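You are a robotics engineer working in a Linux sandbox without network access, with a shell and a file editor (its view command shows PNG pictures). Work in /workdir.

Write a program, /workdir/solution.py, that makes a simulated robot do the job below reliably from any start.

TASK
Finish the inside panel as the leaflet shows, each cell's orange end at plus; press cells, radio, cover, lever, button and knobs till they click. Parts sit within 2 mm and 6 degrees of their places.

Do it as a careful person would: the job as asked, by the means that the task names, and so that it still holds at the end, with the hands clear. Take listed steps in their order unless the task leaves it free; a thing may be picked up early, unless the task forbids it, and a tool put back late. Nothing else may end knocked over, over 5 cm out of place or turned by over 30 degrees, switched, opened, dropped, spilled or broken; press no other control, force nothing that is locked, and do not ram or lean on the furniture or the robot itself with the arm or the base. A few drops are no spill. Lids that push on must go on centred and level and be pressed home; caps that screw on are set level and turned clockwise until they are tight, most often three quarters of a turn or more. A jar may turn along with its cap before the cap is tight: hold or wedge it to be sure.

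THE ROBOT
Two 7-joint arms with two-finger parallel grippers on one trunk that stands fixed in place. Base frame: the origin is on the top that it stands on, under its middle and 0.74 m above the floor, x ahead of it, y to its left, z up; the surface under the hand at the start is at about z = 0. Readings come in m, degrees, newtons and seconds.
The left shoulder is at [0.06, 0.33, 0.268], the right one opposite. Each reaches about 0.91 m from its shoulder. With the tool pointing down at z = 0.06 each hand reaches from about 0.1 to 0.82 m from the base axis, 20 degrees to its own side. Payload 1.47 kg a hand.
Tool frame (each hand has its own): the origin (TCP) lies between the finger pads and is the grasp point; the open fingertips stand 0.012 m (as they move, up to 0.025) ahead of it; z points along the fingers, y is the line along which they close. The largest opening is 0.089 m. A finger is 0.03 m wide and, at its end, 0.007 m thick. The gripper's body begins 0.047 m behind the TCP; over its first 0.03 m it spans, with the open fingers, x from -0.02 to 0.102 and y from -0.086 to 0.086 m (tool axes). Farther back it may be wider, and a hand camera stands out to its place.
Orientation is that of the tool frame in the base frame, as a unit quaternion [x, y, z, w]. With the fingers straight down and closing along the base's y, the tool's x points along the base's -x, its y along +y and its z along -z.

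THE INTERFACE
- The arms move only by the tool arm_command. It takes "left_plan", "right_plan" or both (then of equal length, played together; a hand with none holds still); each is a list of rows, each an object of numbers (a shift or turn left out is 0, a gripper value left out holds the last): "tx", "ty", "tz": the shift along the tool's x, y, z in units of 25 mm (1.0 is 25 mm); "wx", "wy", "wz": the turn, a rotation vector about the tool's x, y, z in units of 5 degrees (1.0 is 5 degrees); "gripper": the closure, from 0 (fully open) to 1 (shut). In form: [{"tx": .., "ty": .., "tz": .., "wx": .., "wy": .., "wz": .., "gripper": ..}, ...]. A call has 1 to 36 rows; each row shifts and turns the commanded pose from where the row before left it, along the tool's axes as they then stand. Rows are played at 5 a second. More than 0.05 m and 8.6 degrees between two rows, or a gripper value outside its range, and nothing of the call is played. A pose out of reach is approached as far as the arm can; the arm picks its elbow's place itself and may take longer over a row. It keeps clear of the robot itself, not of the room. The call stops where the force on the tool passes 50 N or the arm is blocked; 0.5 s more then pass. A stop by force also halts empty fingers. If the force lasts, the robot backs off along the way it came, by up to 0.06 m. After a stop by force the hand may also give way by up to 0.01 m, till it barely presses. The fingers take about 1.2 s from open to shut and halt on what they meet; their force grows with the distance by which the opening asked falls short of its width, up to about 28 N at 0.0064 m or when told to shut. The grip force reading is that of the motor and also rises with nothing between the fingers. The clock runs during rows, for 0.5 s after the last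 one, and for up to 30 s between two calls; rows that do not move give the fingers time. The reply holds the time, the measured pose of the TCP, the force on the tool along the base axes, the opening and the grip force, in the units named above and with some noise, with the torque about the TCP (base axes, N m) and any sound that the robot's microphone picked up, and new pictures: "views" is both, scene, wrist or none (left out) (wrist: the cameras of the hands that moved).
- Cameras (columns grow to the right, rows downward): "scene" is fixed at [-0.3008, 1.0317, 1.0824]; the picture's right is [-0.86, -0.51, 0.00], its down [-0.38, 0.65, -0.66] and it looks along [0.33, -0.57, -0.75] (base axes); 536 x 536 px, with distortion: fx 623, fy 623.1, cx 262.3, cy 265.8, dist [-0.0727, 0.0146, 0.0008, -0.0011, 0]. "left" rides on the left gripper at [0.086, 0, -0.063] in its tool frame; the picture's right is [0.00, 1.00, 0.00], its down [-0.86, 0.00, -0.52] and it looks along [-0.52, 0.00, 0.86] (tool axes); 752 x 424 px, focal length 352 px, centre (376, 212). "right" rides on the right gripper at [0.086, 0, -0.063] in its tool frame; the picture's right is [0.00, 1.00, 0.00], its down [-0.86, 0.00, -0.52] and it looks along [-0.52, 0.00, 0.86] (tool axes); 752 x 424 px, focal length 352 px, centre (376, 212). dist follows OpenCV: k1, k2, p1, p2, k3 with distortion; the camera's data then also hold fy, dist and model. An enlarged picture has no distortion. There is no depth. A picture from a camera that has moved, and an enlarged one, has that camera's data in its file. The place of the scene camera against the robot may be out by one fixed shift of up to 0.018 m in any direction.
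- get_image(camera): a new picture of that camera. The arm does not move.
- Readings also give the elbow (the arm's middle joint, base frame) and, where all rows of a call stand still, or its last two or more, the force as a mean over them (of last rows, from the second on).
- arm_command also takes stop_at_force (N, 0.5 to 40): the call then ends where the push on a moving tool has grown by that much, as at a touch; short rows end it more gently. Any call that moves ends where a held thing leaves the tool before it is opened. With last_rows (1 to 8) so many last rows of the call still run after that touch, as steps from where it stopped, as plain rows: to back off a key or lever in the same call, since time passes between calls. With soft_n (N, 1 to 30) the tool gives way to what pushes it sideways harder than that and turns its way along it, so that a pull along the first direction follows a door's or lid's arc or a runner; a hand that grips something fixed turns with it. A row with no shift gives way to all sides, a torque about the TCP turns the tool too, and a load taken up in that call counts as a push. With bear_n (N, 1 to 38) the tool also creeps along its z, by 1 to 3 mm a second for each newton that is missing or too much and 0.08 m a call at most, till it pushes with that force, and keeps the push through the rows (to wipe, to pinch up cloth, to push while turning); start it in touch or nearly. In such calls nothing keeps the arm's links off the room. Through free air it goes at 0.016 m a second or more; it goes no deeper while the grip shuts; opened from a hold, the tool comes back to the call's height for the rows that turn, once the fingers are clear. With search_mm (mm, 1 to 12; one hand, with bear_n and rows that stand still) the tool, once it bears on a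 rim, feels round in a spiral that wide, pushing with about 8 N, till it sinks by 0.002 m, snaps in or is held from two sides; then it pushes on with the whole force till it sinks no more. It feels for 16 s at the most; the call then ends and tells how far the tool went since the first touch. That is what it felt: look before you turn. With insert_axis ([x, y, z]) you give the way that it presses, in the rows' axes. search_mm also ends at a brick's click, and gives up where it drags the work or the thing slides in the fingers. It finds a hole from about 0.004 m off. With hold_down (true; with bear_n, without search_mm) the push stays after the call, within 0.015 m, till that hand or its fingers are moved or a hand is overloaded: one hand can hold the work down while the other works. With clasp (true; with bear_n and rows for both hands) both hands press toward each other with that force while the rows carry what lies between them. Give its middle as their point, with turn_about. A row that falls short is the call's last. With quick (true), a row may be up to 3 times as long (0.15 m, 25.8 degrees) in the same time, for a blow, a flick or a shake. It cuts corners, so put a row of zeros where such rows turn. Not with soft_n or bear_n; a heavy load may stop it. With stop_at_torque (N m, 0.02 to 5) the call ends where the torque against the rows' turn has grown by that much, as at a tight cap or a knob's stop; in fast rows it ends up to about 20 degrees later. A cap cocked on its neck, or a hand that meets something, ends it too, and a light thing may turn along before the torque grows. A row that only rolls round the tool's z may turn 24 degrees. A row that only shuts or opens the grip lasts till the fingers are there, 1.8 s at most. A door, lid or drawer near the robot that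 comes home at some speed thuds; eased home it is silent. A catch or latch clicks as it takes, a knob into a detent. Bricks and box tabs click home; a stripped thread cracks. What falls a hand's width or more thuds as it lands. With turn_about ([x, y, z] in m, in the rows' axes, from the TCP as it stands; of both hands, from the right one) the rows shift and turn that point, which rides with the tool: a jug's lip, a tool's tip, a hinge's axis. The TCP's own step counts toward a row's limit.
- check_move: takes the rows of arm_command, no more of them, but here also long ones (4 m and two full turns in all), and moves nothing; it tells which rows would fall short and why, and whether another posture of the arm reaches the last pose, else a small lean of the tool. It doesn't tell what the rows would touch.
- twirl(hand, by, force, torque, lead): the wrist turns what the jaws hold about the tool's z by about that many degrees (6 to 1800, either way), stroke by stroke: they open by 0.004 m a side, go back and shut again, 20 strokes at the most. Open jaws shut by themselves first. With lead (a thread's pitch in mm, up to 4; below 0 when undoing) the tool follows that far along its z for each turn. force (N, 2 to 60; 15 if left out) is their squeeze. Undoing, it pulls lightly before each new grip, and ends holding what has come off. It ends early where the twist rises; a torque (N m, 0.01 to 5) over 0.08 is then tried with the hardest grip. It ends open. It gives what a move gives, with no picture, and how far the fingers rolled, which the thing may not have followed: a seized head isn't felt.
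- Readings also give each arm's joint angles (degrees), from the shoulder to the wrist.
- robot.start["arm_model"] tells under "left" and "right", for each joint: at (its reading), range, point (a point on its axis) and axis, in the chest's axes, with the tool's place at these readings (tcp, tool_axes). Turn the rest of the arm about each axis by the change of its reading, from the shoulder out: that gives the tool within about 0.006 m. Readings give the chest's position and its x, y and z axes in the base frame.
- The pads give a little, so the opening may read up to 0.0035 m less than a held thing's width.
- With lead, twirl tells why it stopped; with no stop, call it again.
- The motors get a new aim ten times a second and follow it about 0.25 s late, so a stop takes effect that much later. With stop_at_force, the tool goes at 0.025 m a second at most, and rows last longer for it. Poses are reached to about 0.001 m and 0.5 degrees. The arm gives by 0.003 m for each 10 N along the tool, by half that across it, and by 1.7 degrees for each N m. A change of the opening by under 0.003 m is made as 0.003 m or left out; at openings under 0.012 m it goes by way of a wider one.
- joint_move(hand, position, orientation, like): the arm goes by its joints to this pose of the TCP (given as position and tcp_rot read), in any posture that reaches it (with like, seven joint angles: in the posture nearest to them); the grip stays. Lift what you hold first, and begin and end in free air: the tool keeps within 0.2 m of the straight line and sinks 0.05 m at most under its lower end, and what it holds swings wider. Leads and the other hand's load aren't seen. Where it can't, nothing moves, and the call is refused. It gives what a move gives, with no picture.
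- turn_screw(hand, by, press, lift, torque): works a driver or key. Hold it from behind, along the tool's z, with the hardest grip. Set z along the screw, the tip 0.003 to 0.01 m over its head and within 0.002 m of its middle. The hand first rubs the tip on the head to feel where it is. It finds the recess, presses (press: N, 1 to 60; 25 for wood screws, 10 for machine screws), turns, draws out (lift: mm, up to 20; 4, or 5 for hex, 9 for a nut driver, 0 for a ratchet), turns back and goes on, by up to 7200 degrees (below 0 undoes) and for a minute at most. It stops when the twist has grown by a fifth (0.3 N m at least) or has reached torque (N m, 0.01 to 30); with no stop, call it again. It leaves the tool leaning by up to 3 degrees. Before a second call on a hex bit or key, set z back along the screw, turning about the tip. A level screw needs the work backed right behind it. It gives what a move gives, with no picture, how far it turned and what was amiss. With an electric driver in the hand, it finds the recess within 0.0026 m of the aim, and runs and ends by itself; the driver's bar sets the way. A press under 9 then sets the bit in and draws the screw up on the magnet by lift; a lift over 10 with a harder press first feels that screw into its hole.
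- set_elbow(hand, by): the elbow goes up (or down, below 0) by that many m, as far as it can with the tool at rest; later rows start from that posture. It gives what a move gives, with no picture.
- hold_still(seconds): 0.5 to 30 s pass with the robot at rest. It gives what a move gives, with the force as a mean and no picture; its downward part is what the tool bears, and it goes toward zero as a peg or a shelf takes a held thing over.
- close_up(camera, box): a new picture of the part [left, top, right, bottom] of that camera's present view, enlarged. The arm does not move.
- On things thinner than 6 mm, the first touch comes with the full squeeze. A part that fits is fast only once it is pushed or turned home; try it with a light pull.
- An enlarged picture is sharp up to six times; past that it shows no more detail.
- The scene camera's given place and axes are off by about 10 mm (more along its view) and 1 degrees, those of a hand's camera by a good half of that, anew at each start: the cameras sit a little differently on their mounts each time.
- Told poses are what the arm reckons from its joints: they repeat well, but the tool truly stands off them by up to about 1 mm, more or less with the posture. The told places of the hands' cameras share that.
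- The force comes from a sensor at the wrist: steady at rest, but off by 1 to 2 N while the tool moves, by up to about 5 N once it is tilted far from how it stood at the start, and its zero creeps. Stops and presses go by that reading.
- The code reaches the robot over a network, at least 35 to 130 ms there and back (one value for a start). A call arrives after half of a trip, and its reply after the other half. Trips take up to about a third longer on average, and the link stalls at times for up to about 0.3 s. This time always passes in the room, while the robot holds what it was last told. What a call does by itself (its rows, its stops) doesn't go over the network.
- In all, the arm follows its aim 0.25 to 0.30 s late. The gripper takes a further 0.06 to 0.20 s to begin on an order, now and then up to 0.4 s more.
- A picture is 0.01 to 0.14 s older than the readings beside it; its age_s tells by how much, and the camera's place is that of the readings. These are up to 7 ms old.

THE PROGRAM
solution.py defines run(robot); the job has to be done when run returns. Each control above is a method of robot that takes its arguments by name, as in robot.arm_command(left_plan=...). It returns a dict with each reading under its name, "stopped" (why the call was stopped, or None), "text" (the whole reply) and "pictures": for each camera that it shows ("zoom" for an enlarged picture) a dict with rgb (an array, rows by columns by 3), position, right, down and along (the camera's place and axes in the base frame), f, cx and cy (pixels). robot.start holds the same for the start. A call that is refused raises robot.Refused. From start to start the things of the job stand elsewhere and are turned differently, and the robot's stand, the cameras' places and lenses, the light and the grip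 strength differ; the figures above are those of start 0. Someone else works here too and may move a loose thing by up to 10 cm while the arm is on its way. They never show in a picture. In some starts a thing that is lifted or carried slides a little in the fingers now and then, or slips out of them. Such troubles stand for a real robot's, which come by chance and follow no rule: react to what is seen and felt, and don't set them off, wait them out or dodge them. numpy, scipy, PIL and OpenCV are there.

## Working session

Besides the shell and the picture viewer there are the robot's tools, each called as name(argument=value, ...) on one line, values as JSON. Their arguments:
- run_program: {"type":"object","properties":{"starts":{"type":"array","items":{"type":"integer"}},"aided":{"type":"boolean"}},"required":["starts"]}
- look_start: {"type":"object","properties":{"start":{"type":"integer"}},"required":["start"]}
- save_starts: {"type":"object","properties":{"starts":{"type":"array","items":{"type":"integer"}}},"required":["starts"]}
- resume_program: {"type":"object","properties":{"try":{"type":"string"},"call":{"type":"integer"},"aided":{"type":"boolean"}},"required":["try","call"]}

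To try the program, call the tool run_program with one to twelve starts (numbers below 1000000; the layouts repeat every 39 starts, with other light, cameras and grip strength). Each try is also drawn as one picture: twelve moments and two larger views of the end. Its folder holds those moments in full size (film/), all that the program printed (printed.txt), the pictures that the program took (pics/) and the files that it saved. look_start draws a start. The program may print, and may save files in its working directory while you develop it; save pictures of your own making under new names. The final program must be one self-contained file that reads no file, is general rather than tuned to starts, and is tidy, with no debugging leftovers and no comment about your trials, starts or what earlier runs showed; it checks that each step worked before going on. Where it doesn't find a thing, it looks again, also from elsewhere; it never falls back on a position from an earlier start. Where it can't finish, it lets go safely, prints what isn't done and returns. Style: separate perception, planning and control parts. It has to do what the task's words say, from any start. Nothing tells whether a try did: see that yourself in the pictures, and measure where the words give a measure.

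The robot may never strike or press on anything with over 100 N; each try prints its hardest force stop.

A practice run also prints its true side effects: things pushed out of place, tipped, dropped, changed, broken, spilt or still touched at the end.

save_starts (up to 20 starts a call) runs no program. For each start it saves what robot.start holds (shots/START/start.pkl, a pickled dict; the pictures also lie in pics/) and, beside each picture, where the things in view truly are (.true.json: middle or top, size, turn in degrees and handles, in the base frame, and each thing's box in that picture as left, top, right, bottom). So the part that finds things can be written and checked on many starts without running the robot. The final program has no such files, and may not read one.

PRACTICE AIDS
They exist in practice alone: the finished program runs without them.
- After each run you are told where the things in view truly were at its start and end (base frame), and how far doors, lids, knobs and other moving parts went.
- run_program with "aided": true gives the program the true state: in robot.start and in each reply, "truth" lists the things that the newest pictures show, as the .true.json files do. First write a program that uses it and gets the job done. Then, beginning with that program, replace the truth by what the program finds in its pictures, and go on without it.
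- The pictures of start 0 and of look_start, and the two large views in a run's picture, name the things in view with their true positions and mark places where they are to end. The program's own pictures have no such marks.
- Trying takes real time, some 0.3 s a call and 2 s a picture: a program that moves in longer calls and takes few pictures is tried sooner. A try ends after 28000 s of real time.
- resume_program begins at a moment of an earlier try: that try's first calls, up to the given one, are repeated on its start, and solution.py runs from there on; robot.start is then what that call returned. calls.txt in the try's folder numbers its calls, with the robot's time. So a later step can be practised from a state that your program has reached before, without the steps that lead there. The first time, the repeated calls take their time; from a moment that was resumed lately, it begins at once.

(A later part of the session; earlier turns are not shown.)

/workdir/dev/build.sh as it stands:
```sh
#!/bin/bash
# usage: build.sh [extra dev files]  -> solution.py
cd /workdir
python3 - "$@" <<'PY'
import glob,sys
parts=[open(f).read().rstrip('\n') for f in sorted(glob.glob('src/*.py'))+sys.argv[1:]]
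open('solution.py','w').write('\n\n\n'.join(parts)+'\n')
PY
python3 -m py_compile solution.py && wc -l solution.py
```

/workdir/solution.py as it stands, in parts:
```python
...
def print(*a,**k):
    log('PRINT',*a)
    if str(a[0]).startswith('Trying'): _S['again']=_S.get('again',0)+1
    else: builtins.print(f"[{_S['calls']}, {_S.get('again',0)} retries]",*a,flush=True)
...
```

```bash
cd /workdir && cat src/d3_moves.py src/e1_rig.py
```

```text
# ======================================================================================
# Planning: which hand takes a part, how, and whether it passes it to the other
# ======================================================================================

APPROACH, LIFT, HOVER = 60.0, 55.0, 30.0
EXCHANGE_COST = 7.0


@dataclass(eq=False)
class Stand:
    """One hand at the part: where the part is, and the arm's posture before it goes straight there."""
    hand: str
    grip: Grip
    part: np.ndarray
    opened: float
    before: np.ndarray = None
    rest: np.ndarray = None     # the posture of the other arm meanwhile
    cost: float = 0.0
    short: float = 0.0          # how far above its seat the fingers have to let the part go
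    rise: float = LIFT          # how much of a lift goes straight up; the rest goes back along the fingers

    @property
    def tool(self):
        return self.part @ self.grip.tool

    def lift(self, tool):
        """The poses through which the part is lifted."""
        raised = shift(z=self.rise) @ tool
        return [raised, raised @ shift(z=self.rise - LIFT)]


class Planner:
    def __init__(self, world):
        self.world = world
        self.refused = []       # (hand, tool pose) that turned out not to work

    def rests(self, hand):
        """Postures in which an idle arm is out of the way, the usual one first."""
        swing = SIDE[hand] * self.world.arms[hand].sense
        return np.array([[swing * out, -8, 0, 108, 0, 64, 0] for out in (85, 35, 105)], float)

    def on_tool(self, hand, gap=None):
        load = self.world.loads[hand]
        balls = hand_balls(self.world.gaps[hand] if gap is None else gap)
        return np.r_[balls, load_balls(load.kind, load.in_tool)] if load else balls

    def space(self, hand, others=None, gap=None):
        """The room of an arm while the other stands as it does, or in one of the given postures."""
        other = OTHER[hand]
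        others = self.world.postures[other][None] if others is None else others
        return Space(self.world.arms[hand], self.on_tool(hand, gap), self.world.things + self.world.bounds,
                     self.world.arms[other].balls(others, self.on_tool(other)))

    def plan_way(self, hand, goal, trail):
        """The postures on the way to a goal, or None. A load is carried low and well within the table."""
        def toll(places):
            if not self.world.loads[hand]:
                return np.zeros(len(places))
            return (np.maximum(0, places[:, 2] - 130) + np.maximum(0, 200 - self.world.inside_table(places))) / 2
        return self.space(hand).route(self.world.postures[hand], goal, trail, toll)

    def allowed(self, hand, tool):
        return not any(hand == whose and all(np.less(apart(tool, bad), (12, 10))) for whose, bad in self.refused)

    def reachable(self, hand, stands, way, aloft=False):
        """Those of the stands that the arm can take up along way(stand), its last pose coming first."""
        foot = self.world.arms[hand].foot
        stands = [stand for stand in stands if norm(stand.tool[:2, 3] - foot[:2]) < 900 and self.allowed(hand, stand.tool)]
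        if not stands:
            return []
        rests = self.rests(OTHER[hand])
        space = self.space(hand, rests, max(stand.opened for stand in stands))
        upheaval = 0.5 + (6 if self.world.loads[hand] else 0.5) * space.crowds(self.world.postures[hand])
        bother = np.arange(len(rests)) / 4 + upheaval * [not self.world.stands_in(OTHER[hand], rest, 8) for rest in rests]
        found = zip(stands, *space.stands([way(stand) for stand in stands], aloft, bother))
        done = [replace(stand, hand=hand, before=path[-1], rest=rests[rest], cost=stand.cost + cost)
                for stand, path, cost, rest in found if cost < np.inf]
        return sorted(done, key=lambda stand: stand.cost)

    def take_options(self, thing, grips):
        """The grips whose fingertips have room at the part as it lies, as stands, the most promising first."""
        relief = Relief(self.world.besides(thing), finger_room=1)
        tools = thing.pose @ np.array([grip.tool for grip in grips])
        tilts = tilt_of(-tools[:, :3, 2])
        usable = (tilts < 65) & relief.may_admit(tools, np.array([grip.width for grip in grips]))
        by_a_foot = any(norm(thing.middle - arm.foot) < 150 for arm in self.world.arms.values())
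        rise = LIFT if not by_a_foot else 15 if thing.kind in (CELL, SPINDLE) else 5
        stands = [Stand('', grips[k], thing.pose, 0.0, cost=grips[k].cost + tilts[k] / 20 + (tilts[k] / 45) ** 4, rise=rise)
                  for k in np.flatnonzero(usable)]
        return relief, sorted(stands, key=lambda stand: stand.cost)

    def takes(self, relief, options, hands, wanted=lambda stand: True, batch=16):
        """Yields lists of stands in which the hands can take the part, one stand for each way of turning the tool."""
        seen, found = set(), []
        for stand in options:
            key = (stand.grip.tool[:3, :3] * 5).round().astype(int).tobytes()
            if key in seen:
                continue
            width = stand.grip.width
            by = next((by for by in (14, 9, 5) if relief.admits(stand.tool, width, wider(width, by), APPROACH)), 0)
            if by and wanted(stand):
                seen.add(key)
                found.append(replace(stand, opened=wider(width, by), cost=stand.cost + 6 / by))
            if len(found) == batch:
                yield [taken for hand in hands for taken in self.reachable(hand, found, self.way_to_take)]
                found = []
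        yield [taken for hand in hands for taken in self.reachable(hand, found, self.way_to_take)]

    @staticmethod
    def way_to_take(stand):
        return [stand.tool, *stand.lift(stand.tool), stand.tool @ shift(z=-APPROACH)]

    def put_options(self, kind, seat, grips):
        """For each grip the stands in which the fingertips have room when the part is about to go home."""
        relief = Relief(self.world.things, finger_room=0)
        held, widths = np.array([grip.tool for grip in grips]), np.array([grip.width for grip in grips])
        options = {}
        for part in seat @ kind.turns[::3 if kind is BUTTON else 1]:
            tools = shift(z=kind.loose[-1]) @ part @ held
            tilts = tilt_of(-tools[:, :3, 2])
            for k in np.flatnonzero((tilts < 47) & relief.may_admit(tools, widths)):
                cost = grips[k].cost + tilts[k] / 7 + (tilts[k] / 33) ** 4
                options.setdefault(grips[k], []).append(Stand('', grips[k], part, wider(widths[k], 4), cost=cost))
        return relief, options

    @staticmethod
    def lowest(kind, relief, stand):
        """The stand with the lowest height at which the hand has room to let the part go, or None."""
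        for short in kind.loose:
            if relief.admits(shift(z=short) @ stand.tool, stand.grip.width, stand.opened, 30):
                return replace(stand, short=short, cost=stand.cost + (short - kind.loose[0]) / 2)
        return None

    def puts(self, kind, relief, stands, hand):
        stands = [stand for stand in (self.lowest(kind, relief, stand) for stand in stands) if stand]
        return self.reachable(hand, stands, lambda stand: [shift(z=z) @ stand.tool for z in (stand.short, kind.lead + HOVER)])

    def best_puts(self, kind, relief, options, hand, count=10):
        """The best stands at the seat for one hand, with grips that differ."""
        stands = sorted(itertools.chain(*options.values()), key=lambda stand: stand.cost)
        found = {}
        for k in range(0, min(len(stands), 480), 60):
            for stand in self.puts(kind, relief, stands[k:k + 60], hand):
                found.setdefault(stand.grip, stand)
            if len(found) >= count:
                break
        return sorted(found.values(), key=lambda stand: stand.cost)[:3 * count]

    def plan_take(self, thing, seat):
        """The stand in which to take a part so that it can reach its seat, or None."""
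        kind, grips = thing.kind, grips_of(thing.kind)
        relief, options = self.take_options(thing, grips)
        at_seat, put_options = self.put_options(kind, seat, grips)
        best = None
        direct = sorted((stand for stand in options if stand.grip in put_options),
                        key=lambda stand: stand.cost + min(put.cost for put in put_options[stand.grip]))
        for takes in itertools.islice(self.takes(relief, direct, OTHER, lambda stand: any(
                self.lowest(kind, at_seat, put) for put in put_options[stand.grip])), 8):
            for hand in OTHER:
                mine = {take.grip: take for take in takes if take.hand == hand}
                for put in self.puts(kind, at_seat, [put for grip in mine for put in put_options[grip]], hand):
                    cost = mine[put.grip].cost + put.cost
                    if not best or cost < best.cost:
                        best = replace(mine[put.grip], cost=cost)
            if best:
                break
        if best and best.cost < 2 * grips[0].cost + EXCHANGE_COST + 4:
            return best
        for hand in OTHER:
            for put in self.best_puts(kind, at_seat, put_options, OTHER[hand])[:12]:
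                worth = [stand for stand in options if not best or stand.cost + put.cost + EXCHANGE_COST < best.cost]
                for takes in itertools.islice(self.takes(relief, worth[:1500], [hand],
                                                         lambda stand: side_by_side(stand.grip, put.grip)), 4):
                    cost = takes[0].cost + put.cost + EXCHANGE_COST if takes else np.inf
                    if cost < (best.cost if best else np.inf):
                        best = replace(takes[0], cost=cost)
                    if takes:
                        break
        anyhow = (takes for offset in (0, 5, -5)
                  for takes in self.takes(*self.take_options(thing, grips_of(kind, offset)), OTHER) if takes)
        return best or min(next(anyhow, []), key=lambda stand: stand.cost, default=None)

    def plan_put(self, hand, seat):
        """The stand in which this hand brings its load to the seat, or None."""
        load = self.world.loads[hand]
        grip = Grip(inverse(load.in_tool), load.width)
        relief, options = self.put_options(load.kind, seat, [grip])
        return next(iter(self.puts(load.kind, relief, options.get(grip, []), hand)), None)

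    def plan_exchange(self, hand, seat):
        """Two stands, the giver's and the taker's, that bring the load nearer to its seat; or None."""
        load, other = self.world.loads[hand], OTHER[hand]
        giving, grips = Grip(inverse(load.in_tool), load.width), grips_of(load.kind)
        relief, options = self.put_options(load.kind, seat, grips)
        beside = {grip: options[grip] for grip in list(options)[:600] if side_by_side(giving, grip)}
        meetings = (self.meeting(hand, giving, put.grip) for put in self.best_puts(load.kind, relief, beside, other)[:6])
        return next(filter(None, meetings), None)

    def meeting(self, hand, giving, taking):
        """Where in the air two hands can hold a part together."""
        other, random = OTHER[hand], np.random.default_rng(len(self.refused))
        parts = np.tile(np.eye(4), (6000, 1, 1))
        parts[:, :3, :3] = Rotation.random(len(parts), random_state=random).as_matrix()
        parts[:, :3, 3] = random.uniform((200, -200, 130), (360, 200, 300), (len(parts), 3))
        ease = sum((parts @ grip.tool)[:, :3, 2] @ (0.3, -0.8 * SIDE[whose], -1)
                   for whose, grip in ((hand, giving), (other, taking)))
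        parts = parts[np.argsort(-ease)[:150]]
        paths, costs = {}, parts[:, 2, 3] / 100
        for whose, grip in ((hand, giving), (other, taking)):
            space = self.space(whose, self.rests(OTHER[whose])[:1], wider(grip.width, 10))
            ways = [[part @ grip.tool, part @ grip.tool @ shift(z=-APPROACH)] for part in parts]
            paths[whose], cost, _ = space.stands(ways, hand_too=True)
            costs = costs + np.where([self.allowed(whose, way[0]) for way in ways], cost, np.inf)
        for k in np.argsort(costs)[:np.isfinite(costs).sum()]:
            balls = [self.world.arms[whose].balls(paths[whose][k][:1], hand_balls(FULL_GAP)) for whose in (hand, other)]
            if all(ball_gap(centres[:, links < 7], radii[links < 7], *rest[:2]) > 40
                   for (centres, radii, links), rest in (balls, balls[::-1])):
                return (Stand(hand, giving, parts[k], wider(giving.width, 8), paths[hand][k][0], self.rests(other)[0]),
                        Stand(other, taking, parts[k], wider(taking.width, 8), paths[other][k][1]))
        return None

    def plan_set_down(self, hand):
        """The stand in which to lay the load on a free place of the mat that both hands reach well, or None."""
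        load = self.world.loads[hand]
        kind, grip = load.kind, Grip(inverse(load.in_tool), load.width)
        relief, opened = Relief(self.world.things, finger_room=3), wider(load.width, 8)
        room = ndimage.distance_transform_edt(relief.heights[::5, ::5] == 0) * 5
        places = lattice((100, -450, 0), (520, 450, 0), 30)
        places = places[self.world.inside_table(places) > 90]

        def unease(place):
            crowding = max(0, kind.shape.radius + 60 - room[tuple(relief.cell(place) // 5)])
            return crowding * 10 + sum(abs(norm(place - arm.foot) - 420) for arm in self.world.arms.values())

        stands = []
        for place, rest, spin in itertools.product(sorted(places, key=unease)[:12:4], resting_poses(kind), kind.turns):
            tilt = tilt_of(-(rest @ spin @ grip.tool)[:3, 2])
            cost = unease(place) / 100 + tilt / 15 + tilt_of(rest[:3, 2]) / 90
            stands += [Stand('', grip, shift(*place) @ turn(Z, yaw) @ rest @ spin, opened, cost=cost)
                       for yaw in range(0, 360, 45) if tilt < 65]
        for short in (0, 3, 8, 15):
            fitting = (replace(stand, short=short) for stand in sorted(stands, key=lambda stand: stand.cost)
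                       if relief.admits(shift(z=short) @ stand.tool, load.width, opened))
            if found := self.reachable(hand, list(itertools.islice(fitting, 120)), lambda stand: [
                    stand.tool, stand.tool @ shift(z=-APPROACH), shift(z=LIFT) @ stand.tool]):
                return found[0]
        return None

    def handiest(self, stands, way, aloft=False):
        """The stand that either hand takes up most easily from where it is, or None."""
        found = [stand for hand in OTHER if not self.world.loads[hand] for stand in self.reachable(hand, stands, way, aloft)]
        return min(found, default=None, key=lambda stand: stand.cost + norm(
            (stand.before - self.world.postures[stand.hand]) * JOINT_WEIGHTS) / 80)

    def plan_press(self, thing):
        """The stand in which the shut fingertips, or if they lean an edge of them, rest on a part that is home; or None."""
        relief = Relief(self.world.besides(thing), finger_room=0)
        under = carry(thing.pose, lattice((-4, -4, 0), (4, 4, 0), 1))[:, :2]
        top = max(solid.roof(thing.pose, under).max() for solid in thing.shape.solids)
        over = pose(np.r_[thing.pose[:2, 3], top], self.world.housing.pose[:3, :3])
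        skews = (0, 20, -20) if thing.kind is CELL else (0, 30, -30, 60, -60, 90)    # tips along a cell would slide off it
        for leans in ((0,), (10, -10), (20, -20), (32, -32)):
            stands = [Stand('', Grip(turn(Z, across + skew) @ DOWN @ turn(X, lean)
                                     @ shift(0, -7 * np.sign(lean), -tip_reach(0)), 0), over, 0.0, cost=abs(skew) / 45)
                      for across in (90, -90) for skew in skews for lean in leans]
            stands = [stand for stand in stands if relief.admits(shift(z=1) @ stand.tool, 0, 0)] or stands
            if found := self.handiest(stands, lambda stand: [stand.tool, shift(z=thing.kind.loose[-1] + HOVER) @ stand.tool]):
                return found
        return None

    def in_sight(self, patch, eye):
        """Whether nothing known stands between a camera and the patch."""
        points = np.r_[patch.corners[patch.corners[:, 2] > 0], [patch.middle]]
        return not any(thing.shape.hides(carry(inverse(thing.pose), points), carry(inverse(thing.pose), eye), -8).any()
                       for thing in self.world.things if thing.shape in (MAST, ARM_FOOT, EASEL)
                       and thing.shape.distance(carry(inverse(thing.pose), points)).min() > 8)

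    def plan_look(self, patch):
        """A stand with a slanting view of the patch, from another side than before; or None."""
        stands = []
        for heading, lean, distance in itertools.product(range(0, 360, 30), (5, -10, 20), (260, 360)):
            tool = shift(*patch.middle) @ turn(Z, heading) @ DOWN @ turn(Y, lean) @ shift(*-carry(CAMERA, distance * Z))
            eye = carry(tool, CAMERA[:3, 3])
            side = unit((eye - patch.middle)[:2])
            cost = sum(10 * max(0, side @ look) for look in patch.looks) - 14 * abs(side @ patch.toward)
            if self.in_sight(patch, eye):
                stands.append(Stand('', Grip(tool, FULL_GAP), np.eye(4), FULL_GAP,
                                    cost=cost + abs(lean - 5) / 10 + distance / 70))
        return self.handiest(stands, lambda stand: [stand.tool], aloft=True)

    def plan_overview(self, hand, bearing):
        """The stand from which a hand's camera looks down on a sector of the table, or None."""
        over = shift(*self.world.arms[hand].foot) @ turn(Z, bearing * SIDE[hand]) @ shift(420, 0, 440)
        tool = over @ turn(Y, 13) @ turn(Z, -90) @ turn(X, 180) @ inverse(CAMERA)
        stand = Stand(hand, Grip(tool, FULL_GAP), np.eye(4), FULL_GAP)
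        return next(iter(self.reachable(hand, [stand], lambda stand: [tool], aloft=True)), None)
# ======================================================================================
# Control: the robot's commands
# ======================================================================================

class Setback(Exception):
    """A step did not go as planned; it may be tried again."""


class Blocked(Setback):
    """An arm cannot go the way that was planned."""


class GiveUp(Exception):
    """The job cannot be finished."""


class Rig:
    """The robot in millimetres and poses. It keeps the world's record of the arms up to date."""

    def __init__(self, robot, world):
        self.robot, self.world = robot, world
        self.mounts = {hand: CAMERA for hand in OTHER}
        self.readings, self.clicks = {}, 0
        self.note(robot.start)
        self.aims = {hand: self.tool(hand) for hand in OTHER}

    def note(self, reply):
        self.readings.update(reply)
        self.clicks += any(sound in str(reply.get('heard')) for sound in ('snap', 'click'))
        for hand in OTHER:
            self.world.postures[hand] = np.array(self.readings[f'{hand}_joint angles'], float)
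            self.world.gaps[hand] = float(np.clip(self.readings[f'{hand}_finger_gap'] * 1000, 0, FULL_GAP))

    def call(self, control, aims=(), **arguments):
        """Aims are the commanded poses that the call should leave; rows count from them, not from the measured ones."""
        try:
            reply = getattr(self.robot, control)(**arguments)
        except self.robot.Refused as refusal:
            raise Blocked(f'the robot refused {control}: {refusal}') from None
        self.note(reply)
        for hand, aim in dict(aims).items():
            followed = not reply['stopped'] and np.less(apart(aim, self.tool(hand)), (3.5, 1.5)).all()
            self.aims[hand] = aim if followed else self.tool(hand)
        for hand, load in self.world.loads.items():
            if load and abs(self.world.gaps[hand] - load.width) > min(2.5, load.width / 2):
                self.note_slip(hand, load)
        return reply

    def note_slip(self, hand, load):
        """The gap has changed round a load: once the fingers have shut, it tells whether they still hold it."""
        self.note(self.robot.hold_still(seconds=2))
        load.width, load.sound = self.world.gaps[hand], False
        if load.width > 1.2:
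            raise Setback(f'the {load.kind.name} has turned in the fingers')
        self.world.loads[hand] = None
        self.world.lose(load.kind, self.tool(hand) @ load.in_tool)
        raise Setback(f'the {load.kind.name} slipped out of the fingers')

    def tool(self, hand):
        rotation = Rotation.from_quat(self.readings[f'{hand}_tcp_rot']).as_matrix()
        return pose(np.array(self.readings[f'{hand}_position']) * 1000, rotation)

    def force(self, hand):
        return np.array(self.readings[f'{hand}_contact_force'], float)

    @staticmethod
    def steps(corners, step):
        """Shifts and turns that lead straight from each pose to the next, each of at most step mm."""
        poses = corners[:1]
        for start, target in zip(corners, corners[1:]):
            way = untwist(inverse(start) @ target)
            count = int(max(norm(way[:3]) / step, norm(way[3:]) / min(step, 8))) + 1
            poses += [start @ twist(way * (k + 1) / count) for k in range(count)]
        return [untwist(inverse(a) @ b) for a, b in zip(poses, poses[1:])]

    @staticmethod
    def row(step):
        return dict(zip(('tx', 'ty', 'tz', 'wx', 'wy', 'wz'), (step / np.repeat((25, 5), 3)).tolist()))

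    def play(self, hand, steps, **options):
        for k in range(0, len(steps), 36):
            aim = functools.reduce(np.matmul, map(twist, steps[k:k + 36]), self.aims[hand])
            reply = self.call('arm_command', {hand: aim}, **{f'{hand}_plan': list(map(self.row, steps[k:k + 36]))}, **options)
            if reply['stopped']:
                break
        return reply

    def slide(self, hand, *targets, step=20.0, pause=0, **options):
        return self.play(hand, self.steps([self.aims[hand], *targets], step) + [np.zeros(6)] * pause, **options)

    def can_slide(self, hand, *targets):
        """Whether the robot expects to pass these poses, one after the other."""
        rows = list(map(self.row, self.steps([self.aims[hand], *targets], 12)))
        return 'fall short' not in self.robot.check_move(**{f'{hand}_plan': rows[:36]})['text']

    def set_gap(self, hand, gap, pause=0):
        rows = [{'gripper': float(np.clip(1 - gap / FULL_GAP, 0, 1))}] + [{}] * pause
        return self.call('arm_command', {hand: self.aims[hand]}, **{f'{hand}_plan': rows})

    def swing(self, hand, posture, halvings=4):
        """Goes straight in the joints. A way that the robot refuses is gone in halves, a short one by rows."""
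        tool = self.world.arms[hand].tool(posture)
        try:
            return self.call('joint_move', {hand: tool}, hand=hand, position=(tool[:3, 3] / 1000).tolist(),
                             orientation=Rotation.from_matrix(tool[:3, :3]).as_quat().tolist(), like=posture.tolist())
        except Blocked:
            if np.abs(posture - self.world.postures[hand]) @ JOINT_WEIGHTS < 35 and self.can_slide(hand, tool):
                return self.slide(hand, tool, step=12)
            if not halvings:
                raise
        reply = self.swing(hand, (self.world.postures[hand] + posture) / 2, halvings - 1)
        return reply if reply['stopped'] else self.swing(hand, posture, halvings - 1)

    def look(self, hand, points=None, margin=4.0):
        """A picture from the hand's camera, enlarged to show the given points with a margin round them."""
        if points is None:
            picture = self.call('get_image', camera=hand)['pictures'][hand]
        else:
            local = carry(inverse(self.tool(hand) @ self.mounts[hand]), points)
            depth = np.maximum(local[:, 2:], 20)
            pixels = np.concatenate([(local[:, :2] + side * margin) / depth for side in (1, -1)]) * FOCAL + PICTURE / 2
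            low, high = np.clip([pixels.min(axis=0), pixels.max(axis=0)], 0, PICTURE)
            half = PICTURE / 2 * np.clip(((high - low) / PICTURE).max(), 1 / 6, 1)
            middle = np.clip((low + high) / 2, half, PICTURE - half)
            box = np.r_[middle - half, middle + half].round().astype(int).tolist()
            picture = self.call('close_up', camera=hand, box=box)['pictures']['zoom']
        return View(picture, self.tool(hand)[:3, 3], self.mounts[hand])
```

```bash
cd /workdir && cat src/e2_mover.py src/e3_scout.py
```

```text
# ======================================================================================
# Control: the arms' ways
# ======================================================================================

class Mover:
    """Brings the arms to their stands and away again."""

    def __init__(self, rig, planner):
        self.rig, self.planner, self.world = rig, planner, rig.world
        self.trails = {hand: [] for hand in OTHER}      # the postures that each arm came through last

    def go(self, hand, posture, slack=2.0):
        if self.world.stands_in(hand, posture, slack):
            return
        way = self.planner.plan_way(hand, posture, self.trails[hand])
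        if way is None:
            raise Blocked(f'no free way for the {hand} arm')
        for posture in way:
            self.trails[hand] = self.trails[hand][-7:] + [self.world.postures[hand]]
            if self.rig.swing(hand, posture)['stopped']:
                raise Blocked(f'the {hand} arm was stopped on its way')

    def clear(self, hand, posture):
        """Sends an arm to a resting posture, after the other one if that is in its way."""
        with contextlib.suppress(Blocked):
            if self.world.stands_in(hand, posture, 8) or not self.planner.space(hand).crowds(posture):
                return self.go(hand, posture, slack=8)
        self.go(OTHER[hand], self.planner.rests(OTHER[hand])[0], slack=8)
        return self.go(hand, posture, slack=8)

    def take_up(self, stand):
        if stand is None:
            raise Blocked('no posture found for the next move')
        if not self.world.loads[stand.hand] and abs(self.world.gaps[stand.hand] - stand.opened) > 1.5:
            self.rig.set_gap(stand.hand, stand.opened)
        try:
            if stand.rest is not None:
                self.clear(OTHER[stand.hand], stand.rest)
            self.go(stand.hand, stand.before)
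        except Blocked:
            self.planner.refused.append((stand.hand, stand.tool))
            raise

    def check(self, stand, *targets):
        """Asks the robot whether the hand can go on to these poses; if not, the stand is not planned again."""
        if not self.rig.can_slide(stand.hand, *targets):
            self.planner.refused.append((stand.hand, stand.tool))
            raise Blocked(f'the {stand.hand} hand would not arrive')

    def reach(self, stand, target, step=12.0, tolerance=4.0, **options):
        """A straight move that has to arrive; where it doesn't, the stand is not planned again."""
        self.rig.slide(stand.hand, target, step=step, pause=0 if options else 1, **options)
        if not np.less(apart(self.rig.tool(stand.hand), target), (tolerance, 2.5)).all():
            self.planner.refused.append((stand.hand, stand.tool))
            raise Blocked(f'the {stand.hand} hand did not arrive')

    def withdraw(self, hand, back=30.0, up=25.0):
        """Back along the fingers, then up."""
        behind = self.rig.aims[hand] @ shift(z=-back)
        self.rig.slide(hand, behind, shift(z=up) @ behind, step=12)

    def park(self):
        for hand in OTHER:
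            self.clear(hand, self.planner.rests(hand)[0])
# ======================================================================================
# Control: looking
# ======================================================================================

class Scout:
    """Takes the pictures that keep the world's record of the table true."""
    BEARINGS = (95, 40, -15, -70)

    def __init__(self, mover):
        self.mover, self.rig, self.planner, self.world = mover, mover.rig, mover.planner, mover.world
        self.mount_support = {hand: 0.0 for hand in OTHER}
        self.surveys = 0
        self.remedies = []      # what is left to try should the part in work be missed
        self.hunches = []       # matches for it that were too weak to act on at once

    def look(self, hand, points=None, margin=4.0, ignoring=()):
        """A view that knows what stands in it."""
        view = self.rig.look(hand, points, margin)
        view.blockers = [(finger_shape(round(self.world.gaps[whose])), view.tool if whose == hand else self.rig.tool(whose))
                         for whose in OTHER]
        view.blockers += [(thing.shape, thing.pose) for thing in self.world.besides(*ignoring) if thing.kind]
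        return view

    def look_at_table(self, hand, thing, margin):
        """A close view of something that lies about; the board under it is set right on the way."""
        world, view = self.world, self.look(hand, thing.corners, margin, ignoring=[thing])
        boards = [board for board in world.furniture if board.shape in BOARDS]
        for board in boards:
            if board.shape.distance(carry(inverse(board.pose), thing.middle)) < 30:
                fit = fit_shape([(view, board.shape)], board.pose, (2, 2, 0, 0, 0, 0.5), shift(*thing.middle), 4)
                board.pose = fit.pose if fit.support > 0.35 else board.pose
        grounds = [other.shape for other in world.home(*STEPS) if other.kind is not CELL]
        view.foreign = foreign(view, world.furniture)
        view.taken = view.cover([item for item in view.blockers if item[0] not in grounds], 1).astype(np.float32)
        if isinstance(thing, Patch) and thing.suspect in PALE:
            view.taken[view.cover([(PEGS, board.pose) for board in boards if board.shape is PARTS_BOARD], 1)] = 1
        view.blockers += [(other.shape, other.pose) for other in world.furniture if other.shape in (*BOARDS, MAST, ARM_FOOT)]
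        view.blockers.append((POCKET_WALLS, world.housing.pose @ SUNKEN))
        return view

    def calibrate(self, hand, open_view):
        views, gaps = [open_view], [self.world.gaps[hand]]
        for gap in (62, 35, 12):
            self.rig.set_gap(hand, gap, pause=1)
            views.append(self.rig.look(hand))
            gaps.append(self.world.gaps[hand])
        mount, support = find_mount(views, gaps)
        if support > self.mount_support[hand]:
            self.rig.mounts[hand], self.mount_support[hand] = mount, support

    def overviews(self):
        """Views of the whole table, from other places at each survey."""
        views, aside = [], (0, 14, -14)[self.surveys % 3]
        for hand in OTHER:
            mine = []
            for bearing in self.BEARINGS[::-SIDE[hand]]:
                try:
                    self.mover.take_up(self.planner.plan_overview(hand, min(bearing + aside, 100)))
                except Blocked:
                    continue
                mine.append(self.look(hand))
                if self.mount_support[hand] < 0.52:
                    self.calibrate(hand, mine[-1])
            for view in mine:
                view.pose = view.tool @ self.rig.mounts[hand]
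            views += mine
        if not views:
            raise Blocked('no camera could be brought over the table')
        return views

    def survey(self, keen=False):
        """Forgets where all loose things are and charts the table anew."""
        world = self.world
        unseen = [] if world.with_shape(EASEL) else [Thing(AHEAD, np.eye(4))]
        boards = [thing for thing in world.things if thing.shape in BOARDS]
        for thing in world.loose(*STEPS):
            if world.level_at(thing.middle[None, :2]) > BOARD_TOP + 1:
                world.lose(thing.kind, thing.pose)
        charted = [patch for patch in world.patches if patch.pose[2, 3] < BOARD_TOP + 1]
        world.things = world.besides(*world.loose(*STEPS), *charted) + unseen
        try:
            views = self.overviews()
        finally:
            world.things = world.besides(*unseen)
        self.surveys += 1
        world.table, found = find_furniture(views, world.besides(*boards, *world.patches))
        world.things = world.besides(*(world.with_shape(thing.shape) for thing in found)) + found
        if world.with_shape(PARTS_BOARD) and not world.home(SPINDLE):
            world.things.append(Thing(SPINDLE.shape, world.with_shape(PARTS_BOARD).pose @ shift(*HOLDER), SPINDLE))
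        world.things += Chart(views, world.besides(*world.patches)).patches(world.table, keen)

    def watcher(self, patch):
        """The hand whose camera has a good view of a patch from where it is, if any."""
        for hand in OTHER:
            camera = self.rig.tool(hand) @ self.rig.mounts[hand]
            local = carry(inverse(camera), patch.corners)
            in_frame = (np.abs(local[:, :2] / local[:, 2:] + (0, 0.2)) < (0.8, 0.35)).all()
            slant = tilt_of(unit(camera[:3, 3] - patch.middle))
            if in_frame and 150 < local[:, 2].mean() < 380 and 12 < slant < 42 and self.planner.in_sight(patch, camera[:3, 3]):
                return hand
        return None

    def face(self, patch):
        """Brings a camera to a new side of the patch; the hand is returned."""
        hand = None if patch.looks else self.watcher(patch)
        patch.looks.append(np.zeros(2))
        if not hand:
            stand = self.planner.plan_look(patch)
            self.mover.take_up(stand)
            hand = stand.hand
        patch.looks[-1] = unit((carry(self.rig.tool(hand), CAMERA[:3, 3]) - patch.middle)[:2])
        return hand

    def look_round(self, hand, patch):
        """Charts the table round a place where a part is missed; whatever is new there may be that part."""
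        world = self.world
        chart = Chart([self.look(hand)], world.besides(*world.patches))
        for new in chart.patches(world.table):
            away = norm((new.middle - patch.middle)[:2])
            known = any(norm((new.middle - old.middle)[:2]) < 20 for old in world.patches if old is not patch)
            if STRAY_REACH / 2 < away < 220 and not known:
                new.suspect, new.stray = patch.suspect, True
                world.things.append(new)
        around = patch.middle[:2] + circle(STRAY_REACH)
        if chart.bare[chart.inside(around)].mean() > 0.9 and not (patch.suspect in PALE and world.level_at(around).any()):
            world.things.remove(patch)

    def identify(self, patch, wanted):
        """The part at a patch, or None. One view will do for a part that rests where the survey saw it."""
        kinds, again = sorted(filter(self.world.free_seats, STEPS), key=patch.misfit), len(patch.views) > 1
        kinds = [kind for kind in kinds if patch.misfit(kind) < patch.misfit(kinds[0]) + (4 if again else 1.3)]
        found = None if patch.stray else recognise(patch.views[-1], patch, kinds, self.world)
        patch.suspect = found.kind if found else patch.suspect
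        if found and not found.leaning:
            return self.oriented(found, patch)
        kind = patch.suspect or (wanted if wanted in kinds[:4] else None)
        found = search(patch.views, patch, kind, self.world) if kind and again else None
        if found and found.quality > SURE_MATCH:
            return self.oriented(found, patch)
        if found and kind is wanted:
            self.hunches.append(right_way_round(patch.views, found) or found)
        return None

    def oriented(self, found, patch):
        """The match with its ends the right way round; if the views don't tell, None, and a better look is prepared."""
        turned = right_way_round(patch.views if found.leaning else patch.views[-1:], found)
        if not turned:
            if patch.stray:
                self.world.things = self.world.besides(*self.world.strays(found.kind))
                patch = self.world.mark(found.kind, found.pose)
            patch.toward = found.pose[:2, :3] @ found.kind.badge.facing
        return turned

    def enter(self, found):
        """Puts a part on record in place of the patches that it explains."""
        thing = Thing(found.kind.shape, found.pose, found.kind, leaning=found.leaning)
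        outline = cv2.convexHull(thing.corners[:, :2].astype(np.float32))
        explained = [patch for patch in self.world.patches if cv2.pointPolygonTest(outline, tuple(patch.middle[:2]), True) > -8]
        self.world.things = self.world.besides(*explained, *self.world.strays(found.kind)) + [thing]

    def inspect(self, patch, wanted=None):
        """Looks at a patch from close by; it may turn out to be one part, several or, after three looks, none."""
        if len(patch.looks) >= 3:
            self.world.things.remove(patch)
            return
        hand = self.face(patch)
        if patch.stray and not patch.views:
            self.look_round(hand, patch)
        if patch not in self.world.things:
            return
        margin = STRAY_REACH + 10 if patch.stray or (patch.views and not patch.suspect) else 14
        patch.views = patch.views[-1:] + [self.look_at_table(hand, patch, margin)]
        unexplained = 1.0
        while unexplained > 0.4 and (found := self.identify(patch, wanted)):
            self.world.things = self.world.besides(patch)
            self.enter(found)
            for view in patch.views:
                view.blockers.append((found.kind.shape, found.pose))
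                view.taken[view.cover(view.blockers[-1:], 2)] = 1
            unexplained -= 1 if patch.stray else 1.3 * Patch.of(found.kind, found.pose).size.prod() / patch.size.prod()
            patch.suspect = wanted = None

    def suspect_boards(self, kind):
        """A pale part on a board doesn't show on a chart: each piece of the boards has to be searched."""
        for board in (thing for thing in self.world.furniture if thing.shape in BOARDS and kind in PALE):
            reach = np.maximum(board.shape.high[:2] - 35, 0)
            for x, y, _ in lattice((*-reach, 0), (*reach, 0), 2 * STRAY_REACH):
                self.world.lose(kind, board.pose @ shift(x, y))

    def suspect_housing(self, kind):
        """Nor does what has fallen on the housing or its fixture."""
        for y in (-125, -60, 0, 60, 125):
            self.world.lose(kind, self.world.housing.pose @ shift(y=y))

    def follow_hunch(self):
        if self.hunches:
            best, = heaviest(self.hunches, 1)
            self.hunches = [other for other in self.hunches if apart(other.pose, best.pose)[0] > 10]
            self.enter(best)

    def expect(self, kind):
        """Starts afresh on the ways to find a part of this kind."""
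        self.hunches = []
        self.remedies = [self.survey, lambda: self.suspect_boards(kind), lambda: self.suspect_housing(kind),
                         lambda: self.survey(keen=True)] + [self.follow_hunch] * 3

    def find(self, kind):
        """A loose part of the kind, with what lies round it known too."""
        world = self.world
        while not world.loose(kind) or world.strays(kind):
            doubt = 5 if len(self.remedies) > 3 else np.inf
            if likely := [patch for patch in world.patches if patch.misfit(kind) < doubt]:
                with contextlib.suppress(Blocked):
                    self.inspect(min(likely, key=lambda patch: patch.misfit(kind) + len(patch.looks) / 2), kind)
            elif self.remedies:
                self.remedies.pop(0)()
            else:
                raise GiveUp(f'the {kind.name} is nowhere to be seen')
        thing = max(world.loose(kind), key=lambda thing: round(thing.middle[2] / 10))
        while near := [patch for patch in world.patches if len(patch.looks) < 2
                       and norm(patch.middle - thing.middle) < patch.shape.radius + thing.shape.radius + 45]:
            self.inspect(near[0])
        return thing
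```

```bash
cd /workdir && cat src/e4_fitter.py src/f_job.py
```

```text
# ======================================================================================
# Control: taking, passing, inserting and pressing
# ======================================================================================

class Fitter:
    """The work of the hands on one part."""

    def __init__(self, scout):
        self.scout, self.mover, self.rig = scout, scout.mover, scout.rig
        self.planner, self.world = scout.planner, scout.world
        self.earlier_clicks = 0     # those heard before the part in work came to its socket

    def wants_click(self, kind):
        return kind.clicks and self.rig.clicks == self.earlier_clicks

    def held(self, hand):
        """The pose of the part in this hand."""
        return self.rig.tool(hand) @ self.world.loads[hand].in_tool

    def look_at_load(self, hand):
        load = self.world.loads[hand]
        view = self.scout.look(hand, carry(self.held(hand), load.kind.shape.corners), 8)
        load.in_tool = find_in_hand(view, view.tool, load)

    def close_on(self, stand):
        """Shuts the fingers and tells whether they hold the faces that they were meant to."""
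        self.rig.set_gap(stand.hand, 0, pause=1)
        return abs(self.world.gaps[stand.hand] - stand.grip.width + 0.3) < 1.3

    def feel_for_cradle(self, stand):
        """A cell lies deep between two ribs: the half shut fingertips touch down on them."""
        hand = stand.hand
        self.rig.set_gap(hand, stand.grip.width + 3.5)
        self.rig.slide(hand, shift(z=-1.2) @ stand.tool, step=0.7, stop_at_force=3.5)
        self.rig.slide(hand, shift(z=0.4) @ self.rig.tool(hand))

    def take(self, thing, stand):
        """Lifts a loose part."""
        self.mover.take_up(stand)
        self.mover.check(stand, stand.tool, *stand.lift(stand.tool))
        hand, kind = stand.hand, thing.kind
        seen = confirm(self.scout.look_at_table(hand, thing, 12), thing)
        if seen is not None and norm(carry(seen, kind.shape.corners) - thing.corners).max() > 3.5:
            thing.pose = seen
            raise Setback(f'the {kind.name} lies a little otherwise than it seemed')
        self.world.things.remove(thing)
        if seen is None:
            self.world.lose(kind, thing.pose)
            raise Setback(f'the {kind.name} is not where it was')
        try:
            stand = replace(stand, part=seen)
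            target = shift(z=2.0 if kind is CELL else 0.0) @ stand.tool
            self.mover.reach(stand, target @ shift(z=-APPROACH * 0.6))
            self.mover.reach(stand, target, step=4, tolerance=2.2, stop_at_force=6)
            if kind is CELL:
                self.feel_for_cradle(stand)
            if not self.close_on(stand):
                self.planner.refused.append((hand, stand.tool))
                raise Setback(f'the fingers missed the {kind.name}')
        except Setback:
            self.rig.set_gap(hand, stand.opened)
            self.mover.withdraw(hand, APPROACH)
            self.world.lose(kind, seen)
            raise
        self.world.loads[hand] = Load(kind, inverse(self.rig.tool(hand)) @ seen, self.world.gaps[hand])
        self.rig.slide(hand, *stand.lift(self.rig.tool(hand)), step=10, pause=1)
        self.look_at_load(hand)

    def exchange(self, giver, taker):
        """Passes a part from one hand to the other."""
        load = self.world.loads[giver.hand]
        self.mover.take_up(giver)
        self.mover.take_up(taker)
        view = self.scout.look(taker.hand, carry(self.held(giver.hand), load.kind.shape.corners), 10)
        tool = self.rig.tool(giver.hand)
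        taker = replace(taker, part=tool @ find_in_hand(view, tool, load, slack=2.5))
        try:
            self.mover.reach(taker, taker.tool @ shift(z=-APPROACH * 0.6))
            self.mover.reach(taker, taker.tool, step=4, tolerance=2.2, stop_at_force=4)
            if not self.close_on(taker):
                raise Setback(f'the {taker.hand} hand missed the {load.kind.name}')
        except Setback:
            self.planner.refused.append((taker.hand, taker.tool))
            self.rig.set_gap(taker.hand, taker.opened)
            self.mover.withdraw(taker.hand, APPROACH, up=0)
            raise
        self.world.loads[giver.hand] = None
        self.world.loads[taker.hand] = Load(load.kind, inverse(self.rig.tool(taker.hand)) @ taker.part,
                                            self.world.gaps[taker.hand])
        try:
            self.rig.set_gap(giver.hand, giver.opened, pause=1)
        finally:
            self.mover.withdraw(giver.hand, APPROACH, up=0)
        self.look_at_load(taker.hand)

    def let_go(self, stand):
        self.world.loads[stand.hand] = None
        self.rig.set_gap(stand.hand, stand.opened, pause=1)
        self.mover.withdraw(stand.hand)

    def set_down(self, hand):
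        """Lays the load on the mat, to be taken anew."""
        stand, kind = self.planner.plan_set_down(hand), self.world.loads[hand].kind
        self.mover.take_up(stand)
        self.rig.slide(hand, shift(z=stand.short - 1) @ stand.tool, step=2, stop_at_force=3)
        self.world.mark(kind, self.held(hand))
        self.let_go(stand)

    def aim(self, stand):
        """Looks at the part and at its socket from just above; the stand comes back with the exact seat."""
        hand, load, world = stand.hand, self.world.loads[stand.hand], self.world
        kind, seat = load.kind, inverse(world.housing.pose) @ stand.part
        self.mover.reach(stand, shift(z=kind.lead + 16) @ stand.tool)
        around = np.r_[carry(self.held(hand), kind.shape.corners), carry(stand.part, kind.shape.corners),
                       carry(world.housing.pose, block((-35, 35), (seat[1, 3],), (0,)))]
        views = [self.scout.look(hand), self.scout.look(hand, around, 6)]
        before, load.in_tool = load.in_tool, find_in_hand(views[1], views[1].tool, load)
        if not np.less(apart(before, load.in_tool), (2.5, 5)).all():
            raise Setback(f'the {kind.name} has moved in the fingers')
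        for view in views:
            view.blockers += [(kind.shape, view.tool @ load.in_tool), (POCKET_WALLS, world.housing.pose @ SUNKEN)]
        housing, part = find_socket(views, world.housing.pose, seat, next(iter(world.home(kind.base)), None))
        world.place_housing(housing)
        return replace(stand, part=part, grip=Grip(inverse(load.in_tool), load.width))

    def lower(self, stand):
        """Brings the part into its socket as far as the fingers may; returns its height over the seat."""
        hand, kind = stand.hand, self.world.loads[stand.hand].kind
        self.earlier_clicks = self.rig.clicks

        def height():
            return (self.held(hand) - stand.part)[2, 3]

        def push(force, beyond, step):
            self.rig.slide(hand, shift(z=stand.short - beyond) @ stand.tool, step=step, stop_at_force=force)

        self.mover.reach(stand, shift(z=kind.lead + 3) @ stand.tool, step=8, tolerance=2)
        push(6, 0 if stand.short else 3, 1.5)
        if height() > max(stand.short + 1, 0.6 * kind.lead):
            down = (self.rig.tool(hand)[:3, :3].T @ -Z).tolist()
            self.rig.play(hand, [np.zeros(6)] * 4, bear_n=6, search_mm=3.5, insert_axis=down)
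            aside = (self.held(hand) - stand.part)[:2, 3]
            if height() > kind.lead - 2.5 or norm(aside) > 4.5:
                raise Setback(f'the {kind.name} did not find its socket')
            stand = replace(stand, part=shift(*aside) @ stand.part)
        if height() > stand.short + 1 or (self.wants_click(kind) and not stand.short):
            push(18, 1 if stand.short else 7, 1.5)
        if height() > max(stand.short + 2, 0.6 * kind.lead):
            raise Setback(f'the {kind.name} jammed in its socket')
        return height()

    def insert(self, stand):
        """Puts the load into its socket and lets it go there."""
        hand, kind = stand.hand, self.world.loads[stand.hand].kind
        self.mover.take_up(stand)
        try:
            stand = self.aim(stand)
            height = self.lower(stand)
        except Setback:
            self.rig.slide(hand, shift(z=kind.lead + HOVER) @ stand.tool, step=6)
            raise
        self.world.things.append(Thing(kind.shape, stand.part, kind, seat=inverse(self.world.housing.pose) @ stand.part,
                                       proud=height > 1.2 or self.wants_click(kind)))
        self.let_go(stand)

    def adopt(self, thing, seat):
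        """A part that has fallen squarely into a seat only has to be pressed."""
        thing.seat, thing.pose, thing.proud = seat, self.world.housing.pose @ seat, True
        self.earlier_clicks = self.rig.clicks

    def press(self, thing):
        """Presses a part home with the shut fingertips, ever harder until it clicks."""
        kind, stand = thing.kind, self.planner.plan_press(thing)
        self.mover.take_up(stand)
        self.mover.reach(stand, shift(z=kind.loose[-1] + 8) @ stand.tool)
        for force, step in ((14, 2), (28, 2), (40, 2), (40, 4)) if kind.clicks else ((8, 2), (22, 2)):
            self.rig.slide(stand.hand, shift(z=-3 - 0.4 * force) @ stand.tool, step=step, stop_at_force=force)
            height = (self.rig.tool(stand.hand) - stand.tool)[2, 3]
            if height < 1.5 and not self.wants_click(kind):
                break
        self.mover.withdraw(stand.hand)
        thing.proud = False
        if height > 2.2 or (height < -2.2 and self.rig.clicks == self.earlier_clicks):
            self.world.things.remove(thing)
            self.world.lose(kind, thing.pose)
            raise Setback(f'the {kind.name} is not home')
        if self.wants_click(kind):
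            print(f'The {kind.name} is down on its seat, but no click was heard.')
# ======================================================================================
# The job
# ======================================================================================

class Job:
    MOVES = 30                  # the most that are spent on one part

    def __init__(self, robot):
        self.world = World(robot.start)
        self.rig, self.planner = Rig(robot, self.world), Planner(self.world)
        self.mover = Mover(self.rig, self.planner)
        self.scout = Scout(self.mover)
        self.fitter = Fitter(self.scout)
        self.adopted = False    # whether the part in work was last pressed where it had fallen
        self.fresh_starts = 4

    def holder(self):
        return next((hand for hand, load in self.world.loads.items() if load), None)

    def get_bearings(self):
        for hand in OTHER:
            tool = self.rig.tool(hand)
            self.rig.slide(hand, shift(z=max(0, 330 - tool[2, 3])) @ tool, step=40)
        for _ in range(3):
            self.scout.survey()
            if self.world.housing and self.world.with_shape(EASEL):
                return
        if not self.world.housing:
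            raise GiveUp('the housing is nowhere to be seen')

    def fetch(self, kind, place):
        thing = self.scout.find(kind)
        seat = seat_under(kind, thing.pose, self.world)
        stand = self.planner.plan_take(thing, place) if seat is None or self.adopted else None
        self.adopted = not stand and seat is not None
        if stand:
            self.fitter.take(thing, stand)
        elif self.adopted:
            self.fitter.adopt(thing, seat)
        elif self.fresh_starts:
            self.fresh_starts, self.planner.refused = self.fresh_starts - 1, []
            self.scout.survey()
        else:
            raise GiveUp(f'no way was found to take the {kind.name}')

    def advance(self, kind):
        """The next move that brings a part nearer to its seat."""
        if proud := [thing for thing in self.world.home(kind) if thing.proud]:
            return self.fitter.press(proud[0])
        hand, place = self.holder(), self.world.housing.pose @ self.world.free_seats(kind)[0]
        if not hand:
            return self.fetch(kind, place)
        self.scout.expect(kind)
        if self.world.loads[hand].sound:
            if stand := self.planner.plan_put(hand, place):
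                return self.fitter.insert(stand)
            if stands := self.planner.plan_exchange(hand, place):
                return self.fitter.exchange(*stands)
        return self.fitter.set_down(hand)

    def install(self, kind):
        """Fills one more seat of the kind."""
        before, self.planner.refused, self.adopted = self.world.unfinished(kind), [], False
        self.scout.expect(kind)
        for _ in range(self.MOVES):
            try:
                self.advance(kind)
            except Setback as setback:
                print(f'Trying again: {setback}.')
            if self.world.unfinished(kind) < before:
                return
        raise GiveUp(f'the {kind.name} could not be fitted')

    def finish(self):
        """Leaves the hands empty and clear."""
        for step in (lambda: self.holder() and self.fitter.set_down(self.holder()), self.mover.park) * 2:
            with contextlib.suppress(Setback):
                step()


def run(robot):
    job = Job(robot)
    try:
        job.get_bearings()
        for kind in STEPS:
            while job.world.unfinished(kind):
                job.install(kind)
        print('All parts are fitted.')
    except Exception as reason:
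        missing = [kind.name for kind in STEPS if job.world.unfinished(kind)]
        print(f'Stopped, as {reason}. Not fitted: {", ".join(missing)}.')
    finally:
        job.finish()
```

```bash
cd /workdir && dev/build.sh && python3 - <<'E'
import ast,re,collections
s=open('solution.py').read()
t=ast.parse(s)
print('long lines >120:',sum(len(l)>120 for l in s.splitlines()),'max',max(map(len,s.splitlines())))
names=collections.Counter(re.findall(r'[A-Za-z_][A-Za-z_0-9]*',s))
defs=set()
for n in ast.walk(t):
    if isinstance(n,(ast.FunctionDef,ast.ClassDef)): defs.add(n.name)
    if isinstance(n,ast.Assign):
        for x in n.targets:
            for y in ast.walk(x):
                if isinstance(y,ast.Name): defs.add(y.id)
                if isinstance(y,ast.Attribute): defs.add(y.attr)
    if isinstance(n,(ast.Import,ast.ImportFrom)):
        for a in n.names: defs.add(a.asname or a.name)
print('used once:',[d for d in defs if names[d]==1])
for i,l in enumerate(s.splitlines(),1):
    if len(l)>120: print(i,len(l))
E
grep -n -i -E "open\(|pickle|truth|debug|start [0-9]|trial run|todo" solution.py | head; python3 -m pyflakes solution.py 2>&1 | head
```

```text
2607 solution.py
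long lines >120: 28 max 128
used once: ['run']
373 122
399 123
693 124
1050 122
1057 123
1107 123
1195 127
1202 126
1252 123
1438 121
1477 123
1507 122
1566 125
1674 123
1680 122
1694 124
1742 126
1802 121
1857 125
1862 124
1867 123
1873 126
1987 126
2118 124
2136 125
2198 127
2224 122
2257 128
python3.13: No module named pyflakes
```

```bash
cd /workdir && cp solution.py dev/final_a.py && awk 'length>120{print FILENAME":"FNR": "$0}' src/*.py
```

```text
src/b2_parts.py:121:     [Pinch(turn(X, roll), 14.26, (23.5, 0), abs(roll) / 15, tuple(range(135, 226, 5))) for roll in (0, 15, -15, 30, -30)],
src/b2_parts.py:147:     round_pinches(20.6, 7.2, 13) + round_pinches(8, 0.7, 6.8, cost=1) + pinch('z', (0, 0, 7.25), 14.5, (2.4, 2.4), cost=2),
src/b4_world.py:140:         return np.array([cv2.pointPolygonTest(self.table.astype(np.float32), place[:2].tolist(), True) for place in places])
src/c3_parts.py:26:                                  if (corners @ (tipped @ turned_down(down)[:3, :3]).T).max(axis=0).min() > 0.02 - offset])
src/c3_parts.py:33:     return poses_on_level(kind, np.c_[np.sqrt(1 - heights[:, None] ** 2) * np.c_[np.cos(angles), np.sin(angles)], heights])
src/c3_parts.py:83:                 trials.append((score, yaw, shift(*near.on_level(near.size // 2 + corner - slack, middle[2]) - middle) @ T))
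src/c3_parts.py:171:     return replace(leaning, leaning=True) if tilted and leaning.quality > lying.quality + (0.04 if uneven else 0.12) else lying
src/c3_parts.py:178:              for T in guesses(view, kind, resting_poses(kind), place, 10 + abs(kind.shape.radius - norm(patch.size) / 2))[:7]]
src/c3_parts.py:228:         norm((T - world.housing.pose @ seat)[:2, 3]) < 6 and abs(T[2, 2]) > 0.85 and T[2, 3] > HOUSING_TOP + seat[2, 3] - 3
src/d2_room.py:45:         tips = block((-13.5, 0, 13.5), (-1, 1), (1,)) * np.c_[np.ones(len(gaps)), gaps / 2 + 3, tip_reach(gaps)][:, None]
src/d2_room.py:84:         for inner, outer, guard in ((links <= 1, links >= 5, 0), (links <= 2, hand, 1), (np.isin(links, (3, 4)), hand, 0)):
src/d2_room.py:114:         return (np.abs(postures[..., 2]) / 60 + np.abs(postures[..., 4]) / 120 + np.clip(25 - postures[..., 5], 0, 40) / 7
src/d2_room.py:173:         raised, _ = self.arm.solve(np.array([shift(z=z) @ tool for z in (25, 55, 120, 220) for tool in self.arm.tool(ends)]),
src/d3_moves.py:68:         stands = [stand for stand in stands if norm(stand.tool[:2, 3] - foot[:2]) < 900 and self.allowed(hand, stand.tool)]
src/d3_moves.py:74:         bother = np.arange(len(rests)) / 4 + upheaval * [not self.world.stands_in(OTHER[hand], rest, 8) for rest in rests]
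src/d3_moves.py:88:         stands = [Stand('', grips[k], thing.pose, 0.0, cost=grips[k].cost + tilts[k] / 20 + (tilts[k] / 45) ** 4, rise=rise)
src/d3_moves.py:136:         return self.reachable(hand, stands, lambda stand: [shift(z=z) @ stand.tool for z in (stand.short, kind.lead + HOVER)])
src/d3_moves.py:196:         meetings = (self.meeting(hand, giving, put.grip) for put in self.best_puts(load.kind, relief, beside, other)[:6])
src/d3_moves.py:251:         found = [stand for hand in OTHER if not self.world.loads[hand] for stand in self.reachable(hand, stands, way, aloft)]
src/d3_moves.py:256:         """The stand in which the shut fingertips, or if they lean an edge of them, rest on a part that is home; or None."""
src/d3_moves.py:261:         skews = (0, 20, -20) if thing.kind is CELL else (0, 30, -30, 60, -60, 90)    # tips along a cell would slide off it
src/d3_moves.py:267:             if found := self.handiest(stands, lambda stand: [stand.tool, shift(z=thing.kind.loose[-1] + HOVER) @ stand.tool]):
src/e1_rig.py:83:             reply = self.call('arm_command', {hand: aim}, **{f'{hand}_plan': list(map(self.row, steps[k:k + 36]))}, **options)
src/e3_scout.py:19:         view.blockers = [(finger_shape(round(self.world.gaps[whose])), view.tool if whose == hand else self.rig.tool(whose))
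src/e3_scout.py:37:         view.blockers += [(other.shape, other.pose) for other in world.furniture if other.shape in (*BOARDS, MAST, ARM_FOOT)]
src/e3_scout.py:99:             if in_frame and 150 < local[:, 2].mean() < 380 and 12 < slant < 42 and self.planner.in_sight(patch, camera[:3, 3]):
src/e3_scout.py:125:         if chart.bare[chart.inside(around)].mean() > 0.9 and not (patch.suspect in PALE and world.level_at(around).any()):
src/e3_scout.py:158:         explained = [patch for patch in self.world.patches if cv2.pointPolygonTest(outline, tuple(patch.middle[:2]), True) > -8]
```

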